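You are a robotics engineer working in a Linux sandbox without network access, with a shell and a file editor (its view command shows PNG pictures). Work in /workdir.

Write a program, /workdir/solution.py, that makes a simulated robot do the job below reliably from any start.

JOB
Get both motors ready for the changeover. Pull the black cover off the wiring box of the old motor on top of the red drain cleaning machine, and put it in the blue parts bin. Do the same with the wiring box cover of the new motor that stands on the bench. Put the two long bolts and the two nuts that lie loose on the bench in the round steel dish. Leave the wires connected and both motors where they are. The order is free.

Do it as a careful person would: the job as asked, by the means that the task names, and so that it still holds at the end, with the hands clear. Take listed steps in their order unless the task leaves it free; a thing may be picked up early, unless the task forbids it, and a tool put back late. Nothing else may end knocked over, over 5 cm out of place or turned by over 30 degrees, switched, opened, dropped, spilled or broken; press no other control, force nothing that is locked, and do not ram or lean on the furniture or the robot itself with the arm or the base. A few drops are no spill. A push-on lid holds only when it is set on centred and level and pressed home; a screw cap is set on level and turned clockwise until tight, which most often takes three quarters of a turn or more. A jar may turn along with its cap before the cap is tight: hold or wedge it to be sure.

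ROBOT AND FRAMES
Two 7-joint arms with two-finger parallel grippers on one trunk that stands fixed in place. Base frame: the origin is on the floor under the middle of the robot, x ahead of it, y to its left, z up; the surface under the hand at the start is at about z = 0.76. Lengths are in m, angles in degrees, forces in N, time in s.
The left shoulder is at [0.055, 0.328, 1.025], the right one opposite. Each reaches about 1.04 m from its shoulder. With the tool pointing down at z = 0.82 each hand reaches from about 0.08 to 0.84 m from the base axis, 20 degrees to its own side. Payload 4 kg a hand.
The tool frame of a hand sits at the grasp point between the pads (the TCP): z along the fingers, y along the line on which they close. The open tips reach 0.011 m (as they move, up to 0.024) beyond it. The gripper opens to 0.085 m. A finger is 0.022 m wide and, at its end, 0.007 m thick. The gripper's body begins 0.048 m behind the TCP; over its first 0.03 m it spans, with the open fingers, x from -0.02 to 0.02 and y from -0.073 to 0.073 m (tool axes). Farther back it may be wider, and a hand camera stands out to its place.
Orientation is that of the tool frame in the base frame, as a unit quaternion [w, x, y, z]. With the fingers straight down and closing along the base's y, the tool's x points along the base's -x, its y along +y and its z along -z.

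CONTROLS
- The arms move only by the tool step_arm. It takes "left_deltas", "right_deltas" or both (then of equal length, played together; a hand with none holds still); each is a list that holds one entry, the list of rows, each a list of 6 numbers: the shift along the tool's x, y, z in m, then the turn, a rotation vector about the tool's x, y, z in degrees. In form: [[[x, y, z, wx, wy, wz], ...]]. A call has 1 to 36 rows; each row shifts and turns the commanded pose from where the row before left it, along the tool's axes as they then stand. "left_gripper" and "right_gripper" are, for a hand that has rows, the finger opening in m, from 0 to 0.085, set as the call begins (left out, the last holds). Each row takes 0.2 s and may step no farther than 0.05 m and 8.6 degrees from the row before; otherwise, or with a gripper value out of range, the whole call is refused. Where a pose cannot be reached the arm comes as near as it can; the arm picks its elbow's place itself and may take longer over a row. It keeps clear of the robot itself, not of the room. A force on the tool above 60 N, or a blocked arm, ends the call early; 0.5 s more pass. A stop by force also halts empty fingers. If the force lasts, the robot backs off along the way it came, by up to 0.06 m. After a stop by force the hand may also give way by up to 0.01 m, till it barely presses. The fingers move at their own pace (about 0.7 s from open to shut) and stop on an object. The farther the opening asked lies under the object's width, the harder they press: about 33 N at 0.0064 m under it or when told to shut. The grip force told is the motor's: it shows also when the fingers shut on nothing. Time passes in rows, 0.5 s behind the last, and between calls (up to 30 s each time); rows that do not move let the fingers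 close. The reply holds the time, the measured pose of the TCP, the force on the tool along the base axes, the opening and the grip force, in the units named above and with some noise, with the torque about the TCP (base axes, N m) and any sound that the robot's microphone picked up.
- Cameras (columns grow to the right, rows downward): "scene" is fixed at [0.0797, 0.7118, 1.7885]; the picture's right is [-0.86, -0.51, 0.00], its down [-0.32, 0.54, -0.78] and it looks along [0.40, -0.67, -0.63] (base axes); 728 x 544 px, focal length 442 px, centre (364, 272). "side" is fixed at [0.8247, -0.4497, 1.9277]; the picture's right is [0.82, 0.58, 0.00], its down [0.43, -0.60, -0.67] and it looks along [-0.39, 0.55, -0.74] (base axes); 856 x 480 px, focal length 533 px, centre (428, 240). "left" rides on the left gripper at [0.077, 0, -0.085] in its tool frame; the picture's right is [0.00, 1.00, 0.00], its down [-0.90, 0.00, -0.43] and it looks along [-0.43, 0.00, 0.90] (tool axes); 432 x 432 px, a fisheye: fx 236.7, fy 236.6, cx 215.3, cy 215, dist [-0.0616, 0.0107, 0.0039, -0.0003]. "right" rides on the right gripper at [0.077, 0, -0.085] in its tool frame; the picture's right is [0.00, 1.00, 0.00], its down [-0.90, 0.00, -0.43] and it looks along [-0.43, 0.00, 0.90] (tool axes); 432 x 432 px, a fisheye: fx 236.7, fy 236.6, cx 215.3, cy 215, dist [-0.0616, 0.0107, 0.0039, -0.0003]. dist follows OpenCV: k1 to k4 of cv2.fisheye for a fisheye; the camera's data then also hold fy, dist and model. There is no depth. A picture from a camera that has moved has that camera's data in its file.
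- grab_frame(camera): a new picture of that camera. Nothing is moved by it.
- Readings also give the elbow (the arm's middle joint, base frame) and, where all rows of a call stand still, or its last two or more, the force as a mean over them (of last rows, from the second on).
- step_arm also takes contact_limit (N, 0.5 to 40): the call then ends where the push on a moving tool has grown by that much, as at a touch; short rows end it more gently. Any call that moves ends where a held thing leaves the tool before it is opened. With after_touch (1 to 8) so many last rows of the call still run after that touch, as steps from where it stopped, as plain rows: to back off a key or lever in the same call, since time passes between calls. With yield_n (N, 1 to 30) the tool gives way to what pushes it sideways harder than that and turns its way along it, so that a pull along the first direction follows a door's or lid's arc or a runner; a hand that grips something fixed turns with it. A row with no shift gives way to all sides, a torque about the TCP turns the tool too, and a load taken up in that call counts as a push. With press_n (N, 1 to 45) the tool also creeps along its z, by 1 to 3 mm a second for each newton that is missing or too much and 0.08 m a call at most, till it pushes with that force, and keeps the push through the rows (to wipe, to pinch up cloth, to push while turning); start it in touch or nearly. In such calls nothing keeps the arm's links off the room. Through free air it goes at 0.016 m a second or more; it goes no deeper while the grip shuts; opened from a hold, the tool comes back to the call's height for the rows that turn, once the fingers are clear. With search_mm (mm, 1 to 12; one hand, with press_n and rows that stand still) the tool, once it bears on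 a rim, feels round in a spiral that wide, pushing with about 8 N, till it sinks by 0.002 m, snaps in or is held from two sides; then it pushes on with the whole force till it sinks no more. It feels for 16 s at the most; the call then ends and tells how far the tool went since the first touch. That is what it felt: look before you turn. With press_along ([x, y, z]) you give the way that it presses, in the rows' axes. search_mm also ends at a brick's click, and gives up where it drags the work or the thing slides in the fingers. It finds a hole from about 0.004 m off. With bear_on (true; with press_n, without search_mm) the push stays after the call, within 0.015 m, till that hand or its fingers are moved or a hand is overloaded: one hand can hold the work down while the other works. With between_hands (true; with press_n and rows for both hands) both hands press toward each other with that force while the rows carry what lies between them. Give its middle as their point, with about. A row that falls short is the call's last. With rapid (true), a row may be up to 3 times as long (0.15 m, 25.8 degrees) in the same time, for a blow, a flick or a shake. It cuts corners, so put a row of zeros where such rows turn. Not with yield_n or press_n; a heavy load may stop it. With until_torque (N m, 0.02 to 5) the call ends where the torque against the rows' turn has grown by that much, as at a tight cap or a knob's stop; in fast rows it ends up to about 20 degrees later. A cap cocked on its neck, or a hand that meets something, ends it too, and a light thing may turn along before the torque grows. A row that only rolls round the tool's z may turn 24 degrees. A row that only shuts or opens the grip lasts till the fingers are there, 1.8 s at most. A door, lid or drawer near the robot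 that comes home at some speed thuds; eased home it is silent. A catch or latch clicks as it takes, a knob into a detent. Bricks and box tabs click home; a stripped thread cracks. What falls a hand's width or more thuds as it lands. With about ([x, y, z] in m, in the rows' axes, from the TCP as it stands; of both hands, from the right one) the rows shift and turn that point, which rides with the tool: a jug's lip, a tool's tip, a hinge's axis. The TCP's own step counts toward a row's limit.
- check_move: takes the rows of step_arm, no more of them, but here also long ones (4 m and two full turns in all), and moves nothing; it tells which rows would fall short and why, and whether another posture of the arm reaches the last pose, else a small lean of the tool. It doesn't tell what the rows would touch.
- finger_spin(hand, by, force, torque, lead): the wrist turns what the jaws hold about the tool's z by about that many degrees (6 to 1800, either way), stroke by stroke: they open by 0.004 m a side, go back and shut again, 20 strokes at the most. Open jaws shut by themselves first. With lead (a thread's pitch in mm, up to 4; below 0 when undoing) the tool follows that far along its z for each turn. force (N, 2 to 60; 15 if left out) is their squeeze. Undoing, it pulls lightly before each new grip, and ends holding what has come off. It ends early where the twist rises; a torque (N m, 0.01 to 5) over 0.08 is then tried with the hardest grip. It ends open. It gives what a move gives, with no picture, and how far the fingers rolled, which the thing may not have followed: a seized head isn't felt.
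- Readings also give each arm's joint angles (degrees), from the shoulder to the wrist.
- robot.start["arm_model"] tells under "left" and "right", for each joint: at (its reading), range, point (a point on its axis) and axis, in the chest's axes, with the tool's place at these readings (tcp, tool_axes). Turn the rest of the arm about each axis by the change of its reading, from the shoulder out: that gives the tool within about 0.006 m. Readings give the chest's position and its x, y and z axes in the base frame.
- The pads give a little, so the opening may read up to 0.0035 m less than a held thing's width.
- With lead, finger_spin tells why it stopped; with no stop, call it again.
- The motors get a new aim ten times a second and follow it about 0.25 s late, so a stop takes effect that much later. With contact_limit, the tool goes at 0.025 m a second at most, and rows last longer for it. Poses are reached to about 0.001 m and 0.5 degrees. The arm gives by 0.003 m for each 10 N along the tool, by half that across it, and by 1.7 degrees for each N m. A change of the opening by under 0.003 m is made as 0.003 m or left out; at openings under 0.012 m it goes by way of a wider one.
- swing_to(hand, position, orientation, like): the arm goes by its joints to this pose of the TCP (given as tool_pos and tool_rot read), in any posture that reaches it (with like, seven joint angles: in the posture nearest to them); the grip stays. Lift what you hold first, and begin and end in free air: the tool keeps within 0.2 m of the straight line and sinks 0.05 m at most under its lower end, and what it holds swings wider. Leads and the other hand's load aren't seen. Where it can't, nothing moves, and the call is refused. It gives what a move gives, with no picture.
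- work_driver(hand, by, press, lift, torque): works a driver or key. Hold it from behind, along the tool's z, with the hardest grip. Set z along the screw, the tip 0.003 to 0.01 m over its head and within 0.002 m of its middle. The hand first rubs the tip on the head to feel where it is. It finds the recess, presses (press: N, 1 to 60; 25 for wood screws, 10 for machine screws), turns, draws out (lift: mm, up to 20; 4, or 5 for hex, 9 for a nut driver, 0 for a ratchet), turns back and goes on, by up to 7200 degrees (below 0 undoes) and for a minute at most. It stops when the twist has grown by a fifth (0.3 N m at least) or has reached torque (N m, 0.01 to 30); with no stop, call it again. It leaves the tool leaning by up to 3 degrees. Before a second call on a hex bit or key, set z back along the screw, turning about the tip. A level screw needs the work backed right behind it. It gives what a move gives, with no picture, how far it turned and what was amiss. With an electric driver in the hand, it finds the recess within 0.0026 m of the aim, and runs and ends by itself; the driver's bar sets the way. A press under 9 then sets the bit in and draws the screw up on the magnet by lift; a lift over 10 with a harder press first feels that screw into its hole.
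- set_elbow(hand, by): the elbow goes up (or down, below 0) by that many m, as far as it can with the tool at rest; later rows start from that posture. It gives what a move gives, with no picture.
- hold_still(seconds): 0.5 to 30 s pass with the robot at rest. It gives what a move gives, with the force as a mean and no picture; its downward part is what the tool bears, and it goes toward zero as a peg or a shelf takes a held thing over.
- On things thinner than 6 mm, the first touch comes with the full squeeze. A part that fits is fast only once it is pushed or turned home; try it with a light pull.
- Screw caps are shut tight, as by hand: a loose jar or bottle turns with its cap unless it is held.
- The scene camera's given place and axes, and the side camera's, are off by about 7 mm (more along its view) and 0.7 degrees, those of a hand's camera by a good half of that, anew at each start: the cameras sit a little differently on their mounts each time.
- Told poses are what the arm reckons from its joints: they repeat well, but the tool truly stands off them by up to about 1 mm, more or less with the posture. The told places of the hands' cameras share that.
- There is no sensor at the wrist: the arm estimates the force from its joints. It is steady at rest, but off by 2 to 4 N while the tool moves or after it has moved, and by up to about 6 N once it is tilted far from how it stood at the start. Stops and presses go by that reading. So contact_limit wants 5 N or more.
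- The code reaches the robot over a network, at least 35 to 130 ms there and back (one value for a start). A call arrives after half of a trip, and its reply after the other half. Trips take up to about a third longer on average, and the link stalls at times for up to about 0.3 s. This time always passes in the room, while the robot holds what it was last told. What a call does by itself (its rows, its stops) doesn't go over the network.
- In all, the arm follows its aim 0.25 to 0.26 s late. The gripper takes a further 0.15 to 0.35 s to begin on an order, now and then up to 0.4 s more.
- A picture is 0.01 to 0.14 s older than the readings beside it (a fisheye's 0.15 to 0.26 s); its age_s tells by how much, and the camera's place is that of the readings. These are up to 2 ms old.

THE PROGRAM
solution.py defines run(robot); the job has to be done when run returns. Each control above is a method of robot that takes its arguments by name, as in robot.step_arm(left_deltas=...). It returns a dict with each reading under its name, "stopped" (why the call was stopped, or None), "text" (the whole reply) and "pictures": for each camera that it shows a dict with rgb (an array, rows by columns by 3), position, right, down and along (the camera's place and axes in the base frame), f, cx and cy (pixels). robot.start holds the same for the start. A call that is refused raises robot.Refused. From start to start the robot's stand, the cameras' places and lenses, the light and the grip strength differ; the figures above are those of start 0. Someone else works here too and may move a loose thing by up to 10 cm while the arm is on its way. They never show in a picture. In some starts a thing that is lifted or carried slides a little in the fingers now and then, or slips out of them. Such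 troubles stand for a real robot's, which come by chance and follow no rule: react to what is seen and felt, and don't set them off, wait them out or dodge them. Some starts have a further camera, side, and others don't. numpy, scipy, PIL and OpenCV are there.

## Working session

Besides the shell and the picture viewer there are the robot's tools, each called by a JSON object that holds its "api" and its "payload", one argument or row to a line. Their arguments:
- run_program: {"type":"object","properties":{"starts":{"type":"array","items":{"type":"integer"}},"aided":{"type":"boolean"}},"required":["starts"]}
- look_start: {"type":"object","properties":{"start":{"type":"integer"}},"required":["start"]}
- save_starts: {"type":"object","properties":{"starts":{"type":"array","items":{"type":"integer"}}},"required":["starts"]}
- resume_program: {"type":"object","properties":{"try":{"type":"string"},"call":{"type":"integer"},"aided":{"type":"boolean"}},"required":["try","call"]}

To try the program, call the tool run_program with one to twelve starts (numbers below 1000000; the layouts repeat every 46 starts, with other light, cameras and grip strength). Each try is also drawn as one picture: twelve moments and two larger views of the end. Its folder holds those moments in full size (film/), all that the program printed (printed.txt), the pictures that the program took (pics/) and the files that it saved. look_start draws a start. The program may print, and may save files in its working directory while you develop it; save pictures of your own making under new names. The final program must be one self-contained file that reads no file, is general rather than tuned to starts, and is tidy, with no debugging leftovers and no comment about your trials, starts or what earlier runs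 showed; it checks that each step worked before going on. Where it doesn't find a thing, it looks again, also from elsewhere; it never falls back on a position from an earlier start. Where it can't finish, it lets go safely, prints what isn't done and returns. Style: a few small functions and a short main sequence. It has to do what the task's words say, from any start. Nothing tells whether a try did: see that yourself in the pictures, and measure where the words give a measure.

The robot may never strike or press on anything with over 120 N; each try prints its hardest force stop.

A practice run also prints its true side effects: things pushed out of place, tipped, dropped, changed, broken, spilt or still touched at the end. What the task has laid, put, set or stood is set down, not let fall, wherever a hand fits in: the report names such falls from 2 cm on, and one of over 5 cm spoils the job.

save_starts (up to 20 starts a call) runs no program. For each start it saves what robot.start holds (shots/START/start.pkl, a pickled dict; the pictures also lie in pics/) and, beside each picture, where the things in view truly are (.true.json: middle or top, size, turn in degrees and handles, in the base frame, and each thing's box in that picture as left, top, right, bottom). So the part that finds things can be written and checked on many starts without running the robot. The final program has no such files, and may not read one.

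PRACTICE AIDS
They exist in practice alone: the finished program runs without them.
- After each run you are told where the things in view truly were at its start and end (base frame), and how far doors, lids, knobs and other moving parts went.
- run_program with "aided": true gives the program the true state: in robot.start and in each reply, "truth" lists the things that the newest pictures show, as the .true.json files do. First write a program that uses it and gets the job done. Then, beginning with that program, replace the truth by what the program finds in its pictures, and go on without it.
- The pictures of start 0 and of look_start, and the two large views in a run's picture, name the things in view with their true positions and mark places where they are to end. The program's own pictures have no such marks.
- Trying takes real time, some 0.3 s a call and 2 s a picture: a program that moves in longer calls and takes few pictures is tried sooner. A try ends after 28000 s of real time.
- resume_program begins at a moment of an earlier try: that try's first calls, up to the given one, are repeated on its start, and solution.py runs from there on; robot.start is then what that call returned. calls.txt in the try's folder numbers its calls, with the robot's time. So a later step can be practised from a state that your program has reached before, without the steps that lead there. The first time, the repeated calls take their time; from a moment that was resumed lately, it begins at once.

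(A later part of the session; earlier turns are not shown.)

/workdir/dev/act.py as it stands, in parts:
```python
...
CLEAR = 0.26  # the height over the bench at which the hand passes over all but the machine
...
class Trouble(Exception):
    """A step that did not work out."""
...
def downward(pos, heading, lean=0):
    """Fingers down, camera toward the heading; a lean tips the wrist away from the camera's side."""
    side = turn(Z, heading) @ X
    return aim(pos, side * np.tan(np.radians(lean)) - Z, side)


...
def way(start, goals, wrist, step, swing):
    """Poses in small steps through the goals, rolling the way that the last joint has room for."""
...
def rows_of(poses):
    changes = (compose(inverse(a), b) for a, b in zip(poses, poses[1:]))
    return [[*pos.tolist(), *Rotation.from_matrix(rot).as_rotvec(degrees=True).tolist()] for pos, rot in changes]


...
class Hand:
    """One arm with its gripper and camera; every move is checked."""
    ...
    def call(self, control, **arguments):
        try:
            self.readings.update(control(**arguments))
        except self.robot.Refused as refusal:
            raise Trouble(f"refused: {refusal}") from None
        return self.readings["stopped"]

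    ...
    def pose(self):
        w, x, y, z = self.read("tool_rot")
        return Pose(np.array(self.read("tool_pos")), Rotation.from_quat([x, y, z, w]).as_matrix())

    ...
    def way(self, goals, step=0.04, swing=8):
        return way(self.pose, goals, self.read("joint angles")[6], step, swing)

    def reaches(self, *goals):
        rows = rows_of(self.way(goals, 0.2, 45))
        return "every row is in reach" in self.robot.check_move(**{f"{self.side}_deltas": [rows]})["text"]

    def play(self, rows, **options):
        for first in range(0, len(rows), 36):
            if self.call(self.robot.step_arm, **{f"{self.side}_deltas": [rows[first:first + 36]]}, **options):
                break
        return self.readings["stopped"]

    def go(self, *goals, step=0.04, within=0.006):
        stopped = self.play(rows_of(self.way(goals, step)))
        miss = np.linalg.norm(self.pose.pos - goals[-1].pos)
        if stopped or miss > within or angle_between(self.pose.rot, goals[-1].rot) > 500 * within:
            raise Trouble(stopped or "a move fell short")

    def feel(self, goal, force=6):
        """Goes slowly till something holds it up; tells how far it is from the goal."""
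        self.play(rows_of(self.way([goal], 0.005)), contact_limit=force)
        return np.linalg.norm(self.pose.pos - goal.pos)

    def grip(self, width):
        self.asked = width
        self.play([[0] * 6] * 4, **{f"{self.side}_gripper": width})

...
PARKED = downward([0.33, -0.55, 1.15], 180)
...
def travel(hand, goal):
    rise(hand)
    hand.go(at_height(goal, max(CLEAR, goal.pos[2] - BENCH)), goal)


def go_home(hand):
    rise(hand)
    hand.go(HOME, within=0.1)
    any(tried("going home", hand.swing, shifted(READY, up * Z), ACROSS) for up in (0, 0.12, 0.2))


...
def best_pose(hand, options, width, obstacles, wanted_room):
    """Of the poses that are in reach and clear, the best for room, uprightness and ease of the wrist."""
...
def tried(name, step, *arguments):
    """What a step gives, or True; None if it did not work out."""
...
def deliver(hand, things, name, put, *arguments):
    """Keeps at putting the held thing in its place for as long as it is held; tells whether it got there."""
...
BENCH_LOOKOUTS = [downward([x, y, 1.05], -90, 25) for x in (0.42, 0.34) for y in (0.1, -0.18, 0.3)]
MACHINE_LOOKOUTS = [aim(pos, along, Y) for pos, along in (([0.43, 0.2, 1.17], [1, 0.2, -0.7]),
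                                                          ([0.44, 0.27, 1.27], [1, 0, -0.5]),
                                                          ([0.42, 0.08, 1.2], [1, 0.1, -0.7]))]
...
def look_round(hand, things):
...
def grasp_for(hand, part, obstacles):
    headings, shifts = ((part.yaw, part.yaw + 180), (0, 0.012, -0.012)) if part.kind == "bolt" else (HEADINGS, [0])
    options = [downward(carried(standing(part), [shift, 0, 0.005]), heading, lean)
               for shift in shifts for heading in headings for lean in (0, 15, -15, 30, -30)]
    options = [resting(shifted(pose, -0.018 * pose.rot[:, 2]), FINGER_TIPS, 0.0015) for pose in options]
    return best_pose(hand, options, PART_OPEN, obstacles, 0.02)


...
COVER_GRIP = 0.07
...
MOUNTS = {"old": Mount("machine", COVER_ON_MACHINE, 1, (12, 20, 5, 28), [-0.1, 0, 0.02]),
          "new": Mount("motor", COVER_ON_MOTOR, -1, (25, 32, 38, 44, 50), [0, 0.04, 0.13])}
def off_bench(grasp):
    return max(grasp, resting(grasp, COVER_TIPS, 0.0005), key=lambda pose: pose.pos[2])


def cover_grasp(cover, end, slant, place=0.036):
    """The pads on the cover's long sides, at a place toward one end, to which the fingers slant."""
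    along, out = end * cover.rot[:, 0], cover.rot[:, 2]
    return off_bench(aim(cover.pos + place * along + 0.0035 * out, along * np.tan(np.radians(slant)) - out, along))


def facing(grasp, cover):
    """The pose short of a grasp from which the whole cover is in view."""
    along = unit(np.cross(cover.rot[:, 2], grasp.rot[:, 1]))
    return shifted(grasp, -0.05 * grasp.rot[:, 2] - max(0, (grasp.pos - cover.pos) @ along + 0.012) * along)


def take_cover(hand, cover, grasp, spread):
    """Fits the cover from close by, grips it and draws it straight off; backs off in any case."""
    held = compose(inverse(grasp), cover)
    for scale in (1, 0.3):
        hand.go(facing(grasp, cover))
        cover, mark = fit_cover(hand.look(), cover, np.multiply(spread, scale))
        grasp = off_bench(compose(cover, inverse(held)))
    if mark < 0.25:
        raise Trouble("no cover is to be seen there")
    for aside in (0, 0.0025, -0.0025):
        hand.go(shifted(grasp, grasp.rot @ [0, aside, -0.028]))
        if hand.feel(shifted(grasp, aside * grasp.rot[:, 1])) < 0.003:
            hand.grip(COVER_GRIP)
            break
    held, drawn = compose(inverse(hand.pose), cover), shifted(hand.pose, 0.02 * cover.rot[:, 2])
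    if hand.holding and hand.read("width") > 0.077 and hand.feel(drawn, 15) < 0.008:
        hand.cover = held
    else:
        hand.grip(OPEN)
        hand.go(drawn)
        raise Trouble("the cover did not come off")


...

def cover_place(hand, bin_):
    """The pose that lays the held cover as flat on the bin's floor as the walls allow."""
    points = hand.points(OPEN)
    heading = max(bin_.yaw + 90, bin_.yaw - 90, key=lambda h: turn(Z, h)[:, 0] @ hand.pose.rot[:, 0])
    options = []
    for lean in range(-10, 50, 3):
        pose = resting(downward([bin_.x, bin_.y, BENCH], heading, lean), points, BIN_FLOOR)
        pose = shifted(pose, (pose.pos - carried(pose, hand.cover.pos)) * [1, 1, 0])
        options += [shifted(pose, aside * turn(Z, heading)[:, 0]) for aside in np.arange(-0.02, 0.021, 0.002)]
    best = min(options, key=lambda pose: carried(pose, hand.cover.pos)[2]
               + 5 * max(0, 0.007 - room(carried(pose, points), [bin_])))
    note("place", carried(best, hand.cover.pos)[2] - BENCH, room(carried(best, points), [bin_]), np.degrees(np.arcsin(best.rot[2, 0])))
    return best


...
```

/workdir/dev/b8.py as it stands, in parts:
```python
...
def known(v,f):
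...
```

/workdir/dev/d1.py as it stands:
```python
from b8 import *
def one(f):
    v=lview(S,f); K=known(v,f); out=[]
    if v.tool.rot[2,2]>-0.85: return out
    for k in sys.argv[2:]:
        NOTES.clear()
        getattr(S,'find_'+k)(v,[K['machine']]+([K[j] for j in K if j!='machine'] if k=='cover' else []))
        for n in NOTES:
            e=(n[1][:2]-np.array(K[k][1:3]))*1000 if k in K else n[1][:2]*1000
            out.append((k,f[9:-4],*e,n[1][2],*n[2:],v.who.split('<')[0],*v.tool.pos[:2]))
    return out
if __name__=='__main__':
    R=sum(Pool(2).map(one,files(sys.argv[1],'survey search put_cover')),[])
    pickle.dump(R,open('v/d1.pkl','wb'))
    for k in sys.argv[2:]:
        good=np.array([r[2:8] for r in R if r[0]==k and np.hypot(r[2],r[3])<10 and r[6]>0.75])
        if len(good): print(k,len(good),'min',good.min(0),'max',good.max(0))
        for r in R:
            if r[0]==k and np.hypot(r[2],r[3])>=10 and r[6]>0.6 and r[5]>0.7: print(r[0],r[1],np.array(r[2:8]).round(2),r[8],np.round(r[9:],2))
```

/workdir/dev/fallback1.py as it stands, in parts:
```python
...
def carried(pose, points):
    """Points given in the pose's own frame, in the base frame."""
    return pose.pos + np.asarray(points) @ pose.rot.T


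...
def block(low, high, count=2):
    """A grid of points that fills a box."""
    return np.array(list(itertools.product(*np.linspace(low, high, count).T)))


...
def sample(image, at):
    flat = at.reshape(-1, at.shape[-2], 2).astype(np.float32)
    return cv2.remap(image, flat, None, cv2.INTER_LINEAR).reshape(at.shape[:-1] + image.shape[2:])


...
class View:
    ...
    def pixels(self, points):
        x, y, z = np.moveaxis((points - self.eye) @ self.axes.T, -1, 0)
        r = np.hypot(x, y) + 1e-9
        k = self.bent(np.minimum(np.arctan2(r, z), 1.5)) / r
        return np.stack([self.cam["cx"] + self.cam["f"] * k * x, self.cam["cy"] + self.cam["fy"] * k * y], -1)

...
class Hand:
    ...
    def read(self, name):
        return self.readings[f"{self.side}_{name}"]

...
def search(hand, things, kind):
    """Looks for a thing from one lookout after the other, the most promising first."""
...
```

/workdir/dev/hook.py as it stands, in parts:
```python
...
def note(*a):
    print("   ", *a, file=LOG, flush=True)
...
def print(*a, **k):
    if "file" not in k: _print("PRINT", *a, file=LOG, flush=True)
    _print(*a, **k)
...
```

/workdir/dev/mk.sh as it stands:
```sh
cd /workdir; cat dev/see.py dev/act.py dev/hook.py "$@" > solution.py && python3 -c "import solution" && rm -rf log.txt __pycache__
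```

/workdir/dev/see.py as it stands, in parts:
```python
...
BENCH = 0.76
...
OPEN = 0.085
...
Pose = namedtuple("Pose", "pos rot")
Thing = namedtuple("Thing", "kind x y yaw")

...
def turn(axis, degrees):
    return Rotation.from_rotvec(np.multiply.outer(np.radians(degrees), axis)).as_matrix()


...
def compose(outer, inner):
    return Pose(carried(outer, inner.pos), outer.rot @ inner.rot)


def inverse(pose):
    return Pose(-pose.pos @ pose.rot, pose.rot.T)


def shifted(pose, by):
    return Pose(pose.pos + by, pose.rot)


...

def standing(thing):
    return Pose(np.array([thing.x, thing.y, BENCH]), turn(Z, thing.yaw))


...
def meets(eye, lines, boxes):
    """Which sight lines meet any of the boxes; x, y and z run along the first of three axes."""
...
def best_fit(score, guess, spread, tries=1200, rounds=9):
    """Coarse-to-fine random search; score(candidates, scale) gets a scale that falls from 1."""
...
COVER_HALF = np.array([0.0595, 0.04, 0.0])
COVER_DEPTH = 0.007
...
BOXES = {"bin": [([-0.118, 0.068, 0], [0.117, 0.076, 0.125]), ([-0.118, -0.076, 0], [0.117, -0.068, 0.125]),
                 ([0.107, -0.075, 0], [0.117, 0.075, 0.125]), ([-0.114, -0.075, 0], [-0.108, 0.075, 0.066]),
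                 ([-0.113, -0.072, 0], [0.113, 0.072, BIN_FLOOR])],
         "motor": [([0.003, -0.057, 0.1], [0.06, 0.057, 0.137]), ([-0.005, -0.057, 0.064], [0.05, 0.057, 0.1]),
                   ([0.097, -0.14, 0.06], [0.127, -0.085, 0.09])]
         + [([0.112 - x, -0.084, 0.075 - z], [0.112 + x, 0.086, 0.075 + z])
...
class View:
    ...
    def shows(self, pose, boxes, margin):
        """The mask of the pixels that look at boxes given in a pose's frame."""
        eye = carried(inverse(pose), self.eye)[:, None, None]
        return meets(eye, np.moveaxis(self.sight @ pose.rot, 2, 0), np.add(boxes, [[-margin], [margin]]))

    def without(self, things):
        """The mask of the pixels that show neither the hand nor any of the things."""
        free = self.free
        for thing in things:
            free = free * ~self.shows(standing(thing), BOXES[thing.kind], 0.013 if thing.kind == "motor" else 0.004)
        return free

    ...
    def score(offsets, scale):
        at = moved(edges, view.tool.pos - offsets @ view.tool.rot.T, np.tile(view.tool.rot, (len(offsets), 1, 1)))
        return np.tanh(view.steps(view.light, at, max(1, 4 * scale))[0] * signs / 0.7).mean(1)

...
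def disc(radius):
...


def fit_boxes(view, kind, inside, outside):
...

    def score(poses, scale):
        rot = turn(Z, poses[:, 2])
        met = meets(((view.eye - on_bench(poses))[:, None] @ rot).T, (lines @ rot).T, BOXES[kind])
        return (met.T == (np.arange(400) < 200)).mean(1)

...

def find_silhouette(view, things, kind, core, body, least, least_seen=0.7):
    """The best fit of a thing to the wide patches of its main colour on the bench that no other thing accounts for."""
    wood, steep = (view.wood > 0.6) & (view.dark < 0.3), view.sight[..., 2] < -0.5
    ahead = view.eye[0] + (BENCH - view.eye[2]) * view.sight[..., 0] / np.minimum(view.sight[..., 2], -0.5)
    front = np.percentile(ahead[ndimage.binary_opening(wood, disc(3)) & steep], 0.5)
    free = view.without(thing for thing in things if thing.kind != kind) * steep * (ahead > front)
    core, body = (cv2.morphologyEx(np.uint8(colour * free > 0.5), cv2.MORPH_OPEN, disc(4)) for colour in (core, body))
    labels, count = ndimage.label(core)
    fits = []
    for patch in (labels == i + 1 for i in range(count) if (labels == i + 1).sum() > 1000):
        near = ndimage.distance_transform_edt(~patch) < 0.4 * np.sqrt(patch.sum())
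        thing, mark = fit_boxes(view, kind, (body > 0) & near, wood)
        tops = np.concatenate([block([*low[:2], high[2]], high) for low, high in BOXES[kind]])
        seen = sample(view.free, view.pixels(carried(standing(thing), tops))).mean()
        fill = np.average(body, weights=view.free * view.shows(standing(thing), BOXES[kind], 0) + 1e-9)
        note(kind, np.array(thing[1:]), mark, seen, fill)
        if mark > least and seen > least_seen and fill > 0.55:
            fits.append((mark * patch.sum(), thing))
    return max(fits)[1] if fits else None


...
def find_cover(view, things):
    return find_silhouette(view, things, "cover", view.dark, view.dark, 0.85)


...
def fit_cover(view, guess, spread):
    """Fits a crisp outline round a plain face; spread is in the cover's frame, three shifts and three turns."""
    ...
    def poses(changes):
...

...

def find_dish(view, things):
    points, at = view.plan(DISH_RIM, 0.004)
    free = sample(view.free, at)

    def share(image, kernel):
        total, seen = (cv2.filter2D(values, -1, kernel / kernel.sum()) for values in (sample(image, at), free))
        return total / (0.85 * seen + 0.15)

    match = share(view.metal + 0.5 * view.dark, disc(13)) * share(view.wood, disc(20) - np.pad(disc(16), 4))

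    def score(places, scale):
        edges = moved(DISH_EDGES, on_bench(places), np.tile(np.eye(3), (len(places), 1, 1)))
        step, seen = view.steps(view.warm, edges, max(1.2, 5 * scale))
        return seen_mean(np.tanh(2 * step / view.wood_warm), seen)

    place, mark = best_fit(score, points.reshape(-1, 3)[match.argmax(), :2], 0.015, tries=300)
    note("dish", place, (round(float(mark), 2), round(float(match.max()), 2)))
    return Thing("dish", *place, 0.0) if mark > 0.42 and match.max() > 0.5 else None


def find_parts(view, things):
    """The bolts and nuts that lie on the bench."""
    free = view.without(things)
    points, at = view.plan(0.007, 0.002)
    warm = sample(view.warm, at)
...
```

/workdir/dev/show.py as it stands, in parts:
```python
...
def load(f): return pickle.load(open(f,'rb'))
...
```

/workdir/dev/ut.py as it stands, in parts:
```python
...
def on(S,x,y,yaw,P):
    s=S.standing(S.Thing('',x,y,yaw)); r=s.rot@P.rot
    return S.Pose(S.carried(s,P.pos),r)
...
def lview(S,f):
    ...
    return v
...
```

View /workdir/v/a.png

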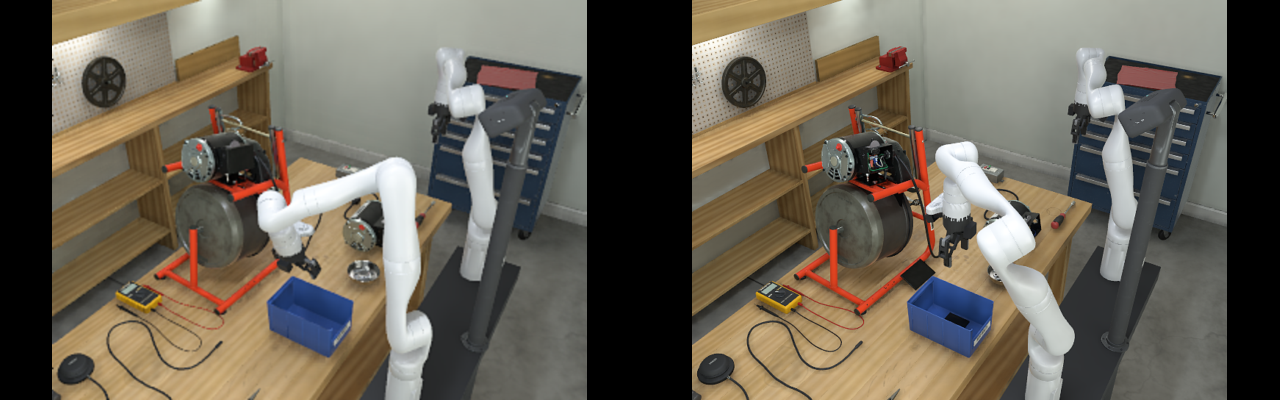

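```bash
cd /workdir; cat > dev/d3.py <<'E'
from b8 import *
import re
def one(f):
    v=lview(S,f)
    # cover in front of the hand: truth from the log's start
    name='old' if v.tool.pos[2]>1.1 else 'new'
    if 'pull_cover' not in v.who: return None
    K=known(v,f); c=None
    txt=open(f[:-8]+'log.txt').read()
    m=re.search(r'bolt bin \[([-\d.]+), ([-\d.]+)',txt); dx,dy=float(m.group(1))-0.37,float(m.group(2))-0.2
    P=on(S,0.686+dx,0.107+dy,-6,S.COVER_ON_MACHINE) if name=='old' else on(S,0.318+dx,-0.325+dy,0,S.COVER_ON_MOTOR)
    pts=S.carried(P,S.block(-0.8*S.COVER_HALF,0.8*S.COVER_HALF,16)[::16])
    fine=np.abs(v.light-cv2.GaussianBlur(v.light,(0,0),6)); 
    f2=np.abs(cv2.GaussianBlur(v.light,(0,0),2)-cv2.GaussianBlur(v.light,(0,0),6))
    return f[5:-4],name,S.sample(fine,v.pixels(pts)).mean(),S.sample(f2,v.pixels(pts)).mean(),S.sample(v.dark,v.pixels(pts)).mean()
if __name__=='__main__':
    fs=[f for f in sorted(glob.glob('runs/01[3-9]*/p[0-9]*.pkl')) if 'take_cover' in load(f)['who']]
    R=[r for r in Pool(2).map(one,fs) if r]
    R.sort(key=lambda r:r[3]); print(len(R))
    for r in R[::12]+R[-22:]: print(r[0],r[1],np.round(r[2:],3))
E
python3 dev/d3.py
```

```text
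94
018_start20/p024 old [0.021 0.015 0.669]
018_start21/p027 old [0.032 0.019 0.67 ]
016_start8/p027 old [0.037 0.02  0.689]
015_start1/p029 new [0.032 0.022 0.976]
018_start14/p027 old [0.031 0.024 0.66 ]
018_start15/p036 new [0.042 0.027 1.   ]
018_start20/p032 new [0.039 0.03  0.998]
013_start12/p056 new [0.321 0.208 0.731]
018_start20/p032 new [0.039 0.03  0.998]
018_start20/p038 new [0.041 0.031 1.   ]
018_start20/p036 new [0.041 0.031 1.   ]
018_start20/p030 new [0.04  0.031 0.999]
016_start8/p031 new [0.057 0.033 1.   ]
013_start8/p036 new [0.06  0.034 1.   ]
016_start8/p032 new [0.058 0.035 1.   ]
013_start8/p035 new [0.06  0.036 1.   ]
013_start12/p045 new [0.277 0.185 0.781]
013_start12/p049 new [0.304 0.197 0.744]
013_start12/p048 new [0.309 0.203 0.744]
013_start12/p044 new [0.29  0.204 0.771]
013_start12/p056 new [0.321 0.208 0.731]
013_start12/p055 new [0.308 0.208 0.733]
018_start19/p036 old [0.356 0.238 0.557]
018_start19/p037 old [0.364 0.243 0.515]
018_start19/p034 old [0.368 0.244 0.534]
018_start19/p033 old [0.364 0.246 0.55 ]
018_start19/p030 old [0.362 0.247 0.569]
018_start19/p028 old [0.365 0.247 0.571]
018_start19/p027 old [0.369 0.248 0.572]
018_start19/p031 old [0.38  0.248 0.518]
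```

```bash
cd /workdir; for d in runs/01*; do [ -f $d/log.txt ] && grep -B7 "^[0-9].*held thing left" $d/log.txt | grep -E "^[0-9]" | sed 's/play<//;s/<tried.*stow_[a-z]*//;s/<persist//;s/ F .*q \[[^]]*\]//;s/(left hand).*//' | cut -c1-110 | sed "s/^/${d:5} /"; done; grep -h -A8 "^PRINT.*missed" runs/01[68]*/log.txt | grep LOOK | sed 's/.*|//' | cut -c1-250
```

```text
010_start0 43.9 go<pick_part<stow_parts [ 0.4808 -0.0072  0.8048] w 0.0402 0.1 
010_start0 45.2 feel<pick_part<stow_parts [ 0.4807 -0.0076  0.7858] w 0.0402 0.0 
010_start0 47.2 grip<pick_part<stow_parts [ 0.4803 -0.0077  0.7859] w 0.016 32.7 
010_start0 49.5 go<hover<put_part<stow_parts [ 0.369  -0.1231  0.8488] w 0.016 33.4 
010_start0 52.3 go<rise<travel<search<put_part<stow_parts [ 0.3698 -0.1223  1.02  ] w 0.016 33.1 
010_start0 54.1 go<travel<search<put_part<stow_parts [ 0.3555 -0.1594  1.0334] w 0.0 26.4 stopped in row 6 
011_start2 101.2 go<hover<pick_part [0.5089 0.087  0.8448] w 0.0851 0.0 
011_start2 104.3 grip<pick_part [0.5086 0.087  0.8451] w 0.04 0.0 
011_start2 105.3 go<pick_part [0.5062 0.0894 0.8051] w 0.04 0.0 
011_start2 106.7 feel<pick_part [0.5054 0.0895 0.7858] w 0.04 0.0 
011_start2 108.7 grip<pick_part [0.5053 0.0897 0.7858] w 0.0096 27.9 
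011_start2 110.1 go<hover<put_part [0.5028 0.081  0.8965] w 0.0 22.9 stopped in row 5 
013_start12 292.8 go<take_cover<pull_cover [ 0.3669 -0.2431  0.8746] w 0.0851 0.0 
013_start12 295.5 go<take_cover<pull_cover [ 0.3844 -0.3016  0.8696] w 0.0851 0.1 
013_start12 297.4 feel<take_cover<pull_cover [ 0.4084 -0.3156  0.8663] w 0.0851 0.2 
013_start12 299.2 grip<take_cover<pull_cover [ 0.4072 -0.315   0.8644] w 0.08 26.3 
013_start12 300.6 feel<take_cover<pull_cover [ 0.3943 -0.3155  0.8698] w 0.08 26.3 
013_start12 302.5 go<take_cover<pull_cover [ 0.3661 -0.2427  0.8746] w 0.0704 0.1 stopped in row 5 
018_start16 110.2 grip<pick_part<tried [0.3795 0.1227 0.8453] w 0.0355 0.1 
018_start16 111.7 go<hover<pick_part<tried [0.3796 0.1227 0.8453] w 0.0355 0.1 
018_start16 112.5 go<pick_part<tried [0.3792 0.1226 0.8057] w 0.0355 0.2 
018_start16 114.1 feel<pick_part<tried [0.3811 0.123  0.7859] w 0.0355 0.1 
018_start16 115.9 grip<pick_part<tried [0.3811 0.123  0.786 ] w 0.0095 35.6 
018_start16 118.4 go<hover<put_part<tried [0.3774 0.0589 0.8545] w 0.0 29.4 stopped in row 9 
018_start17 284.1 go<take_cover<pull_cover [ 0.3873 -0.3007  0.8701] w 0.0852 0.0 
018_start17 285.9 feel<take_cover<pull_cover [ 0.4112 -0.3131  0.8658] w 0.0852 0.0 
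018_start17 287.7 grip<take_cover<pull_cover [ 0.4109 -0.313   0.8655] w 0.0801 29.1 
018_start17 289.3 feel<take_cover<pull_cover [ 0.3919 -0.3135  0.8698] w 0.0801 29.5 
018_start17 290.9 go<pull_cover [ 0.3921 -0.2729  0.9999] w 0.0801 29.6 
018_start17 291.6 go<rise<travel<put_cover [ 0.3922 -0.273   1.0194] w 0.0801 29.1 
018_start17 295.7 go<travel<put_cover [0.4401 0.1008 1.0199] w 0.0704 0.0 stopped in row 10 
018_start21 73.5 grip<pick_part<tried [0.5293 0.0903 0.8456] w 0.036 0.0 
018_start21 74.9 go<hover<pick_part<tried [0.5289 0.0894 0.8455] w 0.036 0.1 
018_start21 75.8 go<pick_part<tried [0.5285 0.0892 0.8058] w 0.036 0.0 
018_start21 77.4 feel<pick_part<tried [0.5286 0.09   0.7845] w 0.036 0.0 
018_start21 79.2 grip<pick_part<tried [0.5285 0.09   0.7845] w 0.018 28.7 
018_start21 81.2 go<hover<put_part<tried [0.4592 0.0345 0.8554] w 0.0 23.3 stopped in row 8 
 bolt [0.38, 0.02, 0.769] -90.0/0; dish [0.39, -0.12, 0.777] -90.0/0; bolt [0.46, 0.03, 0.769] -90.0/0; nut [0.53, -0.01, 0.764] -90.0/0; nut [0.479, -0.153, 0.764] -98.0/0; bolt bin [0.42, 0.2, 0.822] -90.0/0; new cover [0.368, -0.325, 0.862] -90.0/
 bolt [0.38, 0.02, 0.769] -90.0/0; dish [0.39, -0.12, 0.777] -90.0/0; bolt [0.46, 0.03, 0.769] -90.0/0; nut [0.53, -0.01, 0.764] -90.0/0; nut [0.465, -0.042, 0.764] -70.0/0; bolt bin [0.42, 0.2, 0.822] -90.0/0; new cover [0.368, -0.325, 0.862] -90.0/
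 bolt [0.38, 0.07, 0.769] -90.0/0; dish [0.39, -0.07, 0.777] -90.0/0; bolt [0.46, 0.08, 0.769] -90.0/0; nut [0.53, 0.04, 0.764] -90.0/0; nut [0.471, 0.03, 0.764] -98.0/0; bolt bin [0.42, 0.25, 0.822] -90.0/0; old cover [0.736, 0.157, 1.261] -96.0/78;
 bolt [0.38, 0.02, 0.769] -90.0/0; dish [0.39, -0.12, 0.777] -90.0/0; bolt [0.46, 0.03, 0.769] -90.0/0; nut [0.53, -0.01, 0.764] -90.0/0; nut [0.492, -0.176, 0.764] -81.0/0; bolt bin [0.42, 0.2, 0.822] -90.0/0; new cover [0.368, -0.325, 0.862] -90.0/
```

```bash
cd /workdir; cp dev/see.py dev/see_v2.py; cp dev/act.py dev/act_v2.py; python3 - <<'E'
s=open('dev/see.py').read()
s=s.replace('''Thing = namedtuple("Thing", "kind x y yaw")''','''Thing = namedtuple("Thing", "kind x y yaw lift roll pitch", defaults=(0, 0, 0))''')
s=s.replace('''def standing(thing):
    return Pose(np.array([thing.x, thing.y, BENCH]), turn(Z, thing.yaw))
''','''def placed(thing):
    """The pose of a thing, or the poses of many."""
    tilt = Rotation.from_rotvec(np.multiply.outer(thing.roll, X) + np.multiply.outer(thing.pitch, Y), degrees=True)
    return Pose(np.array([thing.x, thing.y, BENCH + thing.lift]).T, tilt.as_matrix() @ turn(Z, thing.yaw))
''')
s=s.replace("standing(","placed(")
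a=s.index("    def score(poses, scale):\n        rot = turn(Z, poses[:, 2])"); b=s.index("def find_silhouette")
s=s[:a]+'''    def score(places, scale):
        pos, rot = placed(Thing(kind, *places.T))
        met = meets(((view.eye - pos)[:, None] @ rot).T, (lines @ rot).T, BOXES[kind])
        lowest = pos[:, 2] + (block(*BOXES[kind][-1]) @ rot[:, 2].T).min(0) - BENCH if kind == "cover" else 0
        return (met.T == (np.arange(400) < 200)).mean(1) - np.maximum(0.3 * lowest, -5 * lowest) - 0.03 * (1 - rot[:, 2, 2])

    middle, line = np.mean(BOXES[kind], (0, 1)), view.sight[inside].mean(0)
    guess = view.eye + line * (BENCH + middle[2] - view.eye[2]) / line[2] - middle
    spread = [0.06, 0.06, 90, *np.multiply([0.06, 50, 50], kind == "cover")]
    place, mark = best_fit(score, [*guess[:2], 0, 0, 0, 0], spread, tries=1200, rounds=10)
    return Thing(kind, *place), mark


'''+s[b:]
s=s.replace('''def find_dish(view, things):''','''def is_plain(view, cover):
    """Whether a plain face is to be seen at a cover's pose, and not the wires behind it."""
    detail = np.abs(cv2.GaussianBlur(view.light, (0, 0), 2) - cv2.GaussianBlur(view.light, (0, 0), 6))
    note("plain", sample(detail, view.pixels(carried(cover, block(-0.8 * COVER_HALF, 0.8 * COVER_HALF, 12)))).mean())
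    return sample(detail, view.pixels(carried(cover, block(-0.8 * COVER_HALF, 0.8 * COVER_HALF, 12)))).mean() < 0.11


def find_dish(view, things):''')
open('dev/see.py','w').write(s)

s=open('dev/act.py').read()
s=s.replace("standing(","placed(")
a=s.index("def take_cover"); b=s.index("def cover_place")
s=s[:a]+'''def short_of(grasp, aside=0):
    return shifted(grasp, grasp.rot @ [0, aside, -0.028])


def take_cover(hand, cover, grasp, spread):
    """Fits the cover from close by, grips it and draws it straight off; tells whether it was there at all."""
    held = compose(inverse(grasp), cover)
    for scale in (1, 0.3):
        hand.go(facing(grasp, cover))
        view = hand.look()
        cover, mark = fit_cover(view, cover, np.multiply(spread, scale))
        grasp = off_bench(compose(cover, inverse(held)))
    if mark < 0.2:
        raise Trouble("no cover is to be seen there")
    if not is_plain(view, cover):
        return False
    for aside in (0, 0.0025, -0.0025):
        hand.go(short_of(grasp, aside))
        if hand.feel(shifted(grasp, aside * grasp.rot[:, 1])) < 0.003:
            hand.grip(COVER_GRIP)
            break
    held, drawn = compose(inverse(hand.pose), cover), shifted(hand.pose, 0.02 * cover.rot[:, 2])
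    if hand.holding and hand.read("width") > 0.077 and any(hand.feel(drawn, 35) < 0.008 for _ in range(2)):
        hand.cover = held
        return True
    hand.grip(OPEN)
    hand.go(drawn)
    raise Trouble("the cover did not come off")


def pull_cover(hand, things, name, opened):
    """Pulls a cover off its box, and notes that the box is open."""
    mount = MOUNTS[name]
    cover = compose(placed(search(hand, things, mount.holder)), mount.cover)
    for slant in mount.slants:
        grasp = cover_grasp(cover, mount.end, slant)
        entry = shifted(facing(grasp, cover), mount.away)
        if hand.reaches(entry, facing(grasp, cover), shifted(short_of(grasp), 0.015 * cover.rot[:, 2]), grasp):
            break
    else:
        raise Trouble("the cover is out of reach")
    hand.go(entry)
    try:
        take_cover(hand, cover, grasp, [0.02, 0.02, 0.02, 1, 2, 1])
        opened.add(name)
    finally:
        hand.go(shifted(hand.pose, mount.away), step=0.03, within=0.02)


def pick_cover(hand, things):
    """Picks up a cover that lies on the bench."""
    lying = placed(search(hand, things, "cover"))
    del things["cover"]
    cover = shifted(lying, COVER_DEPTH * lying.rot[:, 2])
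    options = [cover_grasp(cover, end, slant, place)
               for place in (0.036, 0, -0.045) for end in (1, -1) for slant in (6, 18, 30, 42)]
    grasp = best_pose(hand, options, OPEN, things.values(), 0.01)
    travel(hand, facing(grasp, cover))
    take_cover(hand, cover, grasp, [0.015, 0.015, 0.015, 12, 12, 8])


'''+s[b:]
s=s.replace("pulled","opened")
open('dev/act.py','w').write(s)
E
cat > dev/x4.py <<'E'

def truth_of(hand, name):
    hand.call(hand.robot.grab_frame, camera="scene")
    return [(t["centre"], t.get("yaw"), t.get("tilt")) for t in hand.readings.get("truth") or [] if t["name"] == name + " motor box cover"]

def drop(hand, things, name, share):
    mount = MOUNTS[name]
    cover = compose(placed(things[mount.holder]), mount.cover)
    grasp = cover_grasp(cover, mount.end, mount.slants[0 if name == "old" else 2])
    drawn = shifted(grasp, 0.035 * cover.rot[:, 2]); out = shifted(grasp, 0.02 * cover.rot[:, 2] + mount.away)
    heading = np.copysign(90, out.rot[1, 0]); b = things["bin"]
    look = downward([b.x, b.y - heading / 1000, BENCH + CLEAR], heading, 20)
    path = way(drawn, [out], 0, 0.012, 8) + way(out, [look], 0, 0.04, 8)[1:]
    n1 = len(way(drawn, [out], 0, 0.012, 8))
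    k = int(share * (len(path) - 3))
    if np.linalg.norm(hand.pose.pos - out.pos) > 0.03:
        go_home(hand); travel(hand, MACHINE_LOOKOUTS[0] if name == "old" else BENCH_LOOKOUTS[4]); hand.go(out)
    hand.go(path[k])
    hand.asked = OPEN
    hand.play(rows_of([hand.pose, hand.pose, hand.pose] + path[k + 1:k + 3] + [path[k + 2]] * 3), left_gripper=OPEN)
    hand.cover = None
    if k < n1: hand.go(out)
    print("DROP", name, round(share, 2), np.round(path[k].pos, 2), truth_of(hand, name))

def run(robot):
    tried("right arm", Hand(robot, "right").go, PARKED)
    hand, things = Hand(robot, "left"), {}
    look_round(hand, things)
    rng = np.random.default_rng(int(abs(robot.start["pictures"]["left"]["rgb"].sum())))
    for name in MOUNTS:
        go_home(hand)
        tried(name, pull_cover, hand, things, name, set())
        for share in rng.permutation([0.1, 0.3, 0.5, 0.7]) + rng.uniform(-0.1, 0.1, 4):
            if not hand.holding or not tried("drop", drop, hand, things, name, share): break
            for attempt in range(3):
                tried(name, let_go, hand, things); tried(name, go_home, hand)
                tried(name, pick_cover, hand, things)
                if hand.holding: break
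            print("  picked" if hand.holding else "  LOST", attempt)
        deliver(hand, things, name, put_cover)
E
sh dev/mk.sh dev/x4.py; sed -i 's/S.standing/S.placed/' dev/ut.py; python3 dev/d1.py 01 motor bin cover
```

```text
motor 63 min [-5.881 -8.755 -3.342  0.812  0.792  0.839] max [5.16  7.031 3.582 0.998 1.    0.978]
motor start0/p037 [-38.64 522.27  -2.38   0.97   0.96   0.18] put_cover [0.37 0.23]
motor start6/p036 [-46.34 542.29  -9.18   0.94   0.62   0.21] put_cover [0.42 0.33]
motor start1/p039 [331.65 283.28  37.63   1.     0.79   0.18] put_cover [0.42 0.39]
motor start12/p033 [ 13.57 449.22  89.26   0.99   1.     0.17] put_cover [0.48 0.16]
motor start12/p040 [-224.11   70.49  -15.6     0.81    0.83    0.14] search [0.34 0.1 ]
motor start12/p041 [  4.17 481.15  41.44   0.99   0.83   0.2 ] search [0.34 0.3 ]
motor start12/p042 [-218.38   13.98  -11.11    0.88    1.      0.15] search [ 0.34 -0.18]
motor start8/p037 [-42.15 568.66   2.94   1.     0.62   0.18] put_cover [0.42 0.29]
motor start1/p031 [410.57 266.51  88.13   1.     0.71   0.22] put_cover [0.42 0.39]
motor start12/p031 [-25.57 502.06  47.25   1.     0.79   0.19] put_cover [0.47 0.34]
motor start12/p032 [ 27.43 600.24 -89.08   0.99   1.     0.17] put_cover [0.47 0.34]
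motor start8/p033 [-92.01 503.31  31.08   1.     0.88   0.17] put_cover [0.42 0.29]
motor start100/p027 [ 19.31 450.2   94.16   0.98   1.     0.16] put_cover [0.42 0.11]
motor start100/p032 [  6.45 535.87 -15.9    0.98   1.     0.17] put_cover [0.42 0.29]
motor start13/p029 [ 34.95 453.69  89.16   0.98   1.     0.19] put_cover [0.41 0.11]
motor start13/p033 [-69.26 551.62   9.     1.     0.67   0.2 ] put_cover [0.42 0.29]
motor start13/p034 [-103.48  524.11   -7.21    0.98    1.      0.18] put_cover [0.42 0.29]
motor start14/p029 [ 53.49 450.46  90.75   0.99   1.     0.17] put_cover [0.42 0.16]
motor start14/p033 [-63.36 570.57   1.71   1.     0.67   0.21] put_cover [0.42 0.34]
motor start14/p034 [ 16.99 600.53 -89.19   0.98   1.     0.17] put_cover [0.42 0.34]
motor start15/p027 [ 22.46 452.5   87.89   0.99   1.     0.16] put_cover [0.37 0.11]
motor start16/p029 [418.02 227.5   91.63   0.99   1.     0.16] put_cover [0.42 0.21]
motor start16/p033 [345.51 283.66  28.19   1.     0.79   0.17] put_cover [0.42 0.39]
motor start16/p034 [258.79 303.02  -9.82   0.98   1.     0.17] put_cover [0.42 0.4 ]
motor start17/p035 [-75.26 590.14 -16.18   1.     0.62   0.19] put_cover [0.47 0.34]
motor start18/p029 [ 10.72 455.09  82.5    0.99   1.     0.16] put_cover [0.42 0.11]
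motor start18/p034 [ 22.92 597.51 -89.11   0.99   1.     0.16] put_cover [0.42 0.29]
motor start19/p042 [ 21.56 602.85 -91.07   0.99   1.     0.15] put_cover [0.42 0.34]
motor start20/p027 [ 16.21 450.42  89.07   0.99   1.     0.15] put_cover [0.37 0.11]
motor start21/p029 [392.52 224.3   86.23   0.98   1.     0.15] put_cover [0.42 0.21]
motor start21/p033 [350.07 408.41 -48.04   1.     0.71   0.19] put_cover [0.42 0.39]
bin 71 min [-4.396 -3.225 -2.179  0.995  0.792  0.759] max [3.065 3.788 1.118 1.    1.    0.968]
cover start12/p040 [ 358.97 -237.79  -98.46    1.      1.      0.79] search [0.34 0.1 ]
cover start12/p042 [ 356.66 -256.    -98.53    0.99    1.      0.76] search [ 0.34 -0.18]
cover start19/p041 [650.4  104.1  -90.71   0.99   1.     0.43] put_cover [0.42 0.34]
cover start19/p042 [647.88 106.35  89.59   1.     1.     0.41] put_cover [0.42 0.34]
```

```bash
cd /workdir; python3 - <<'E'
s=open('dev/see.py').read()
s=s.replace('''    free = view.without(thing for thing in things if thing.kind != kind) * steep * (ahead > front)
    core, body = (cv2.morphologyEx(np.uint8(colour * free > 0.5), cv2.MORPH_OPEN, disc(4)) for colour in (core, body))
''','''    free = view.without(thing for thing in things if thing.kind != kind)
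    core, body = (cv2.morphologyEx(np.uint8((colour * free > 0.5) & steep & (ahead > front)), cv2.MORPH_OPEN, disc(4))
                  for colour in (core, body))
''').replace("weights=view.free * view.shows(","weights=free * view.shows(")
s=s.replace('''    return find_silhouette(view, things, "cover", view.dark, view.dark, 0.85)''','''    return find_silhouette(view, [thing for thing in things if thing.kind != "dish"], "cover", view.dark, view.dark, 0.85)''')
open('dev/see.py','w').write(s)
E
sh dev/mk.sh dev/x4.py
```

```text
(no output)
```

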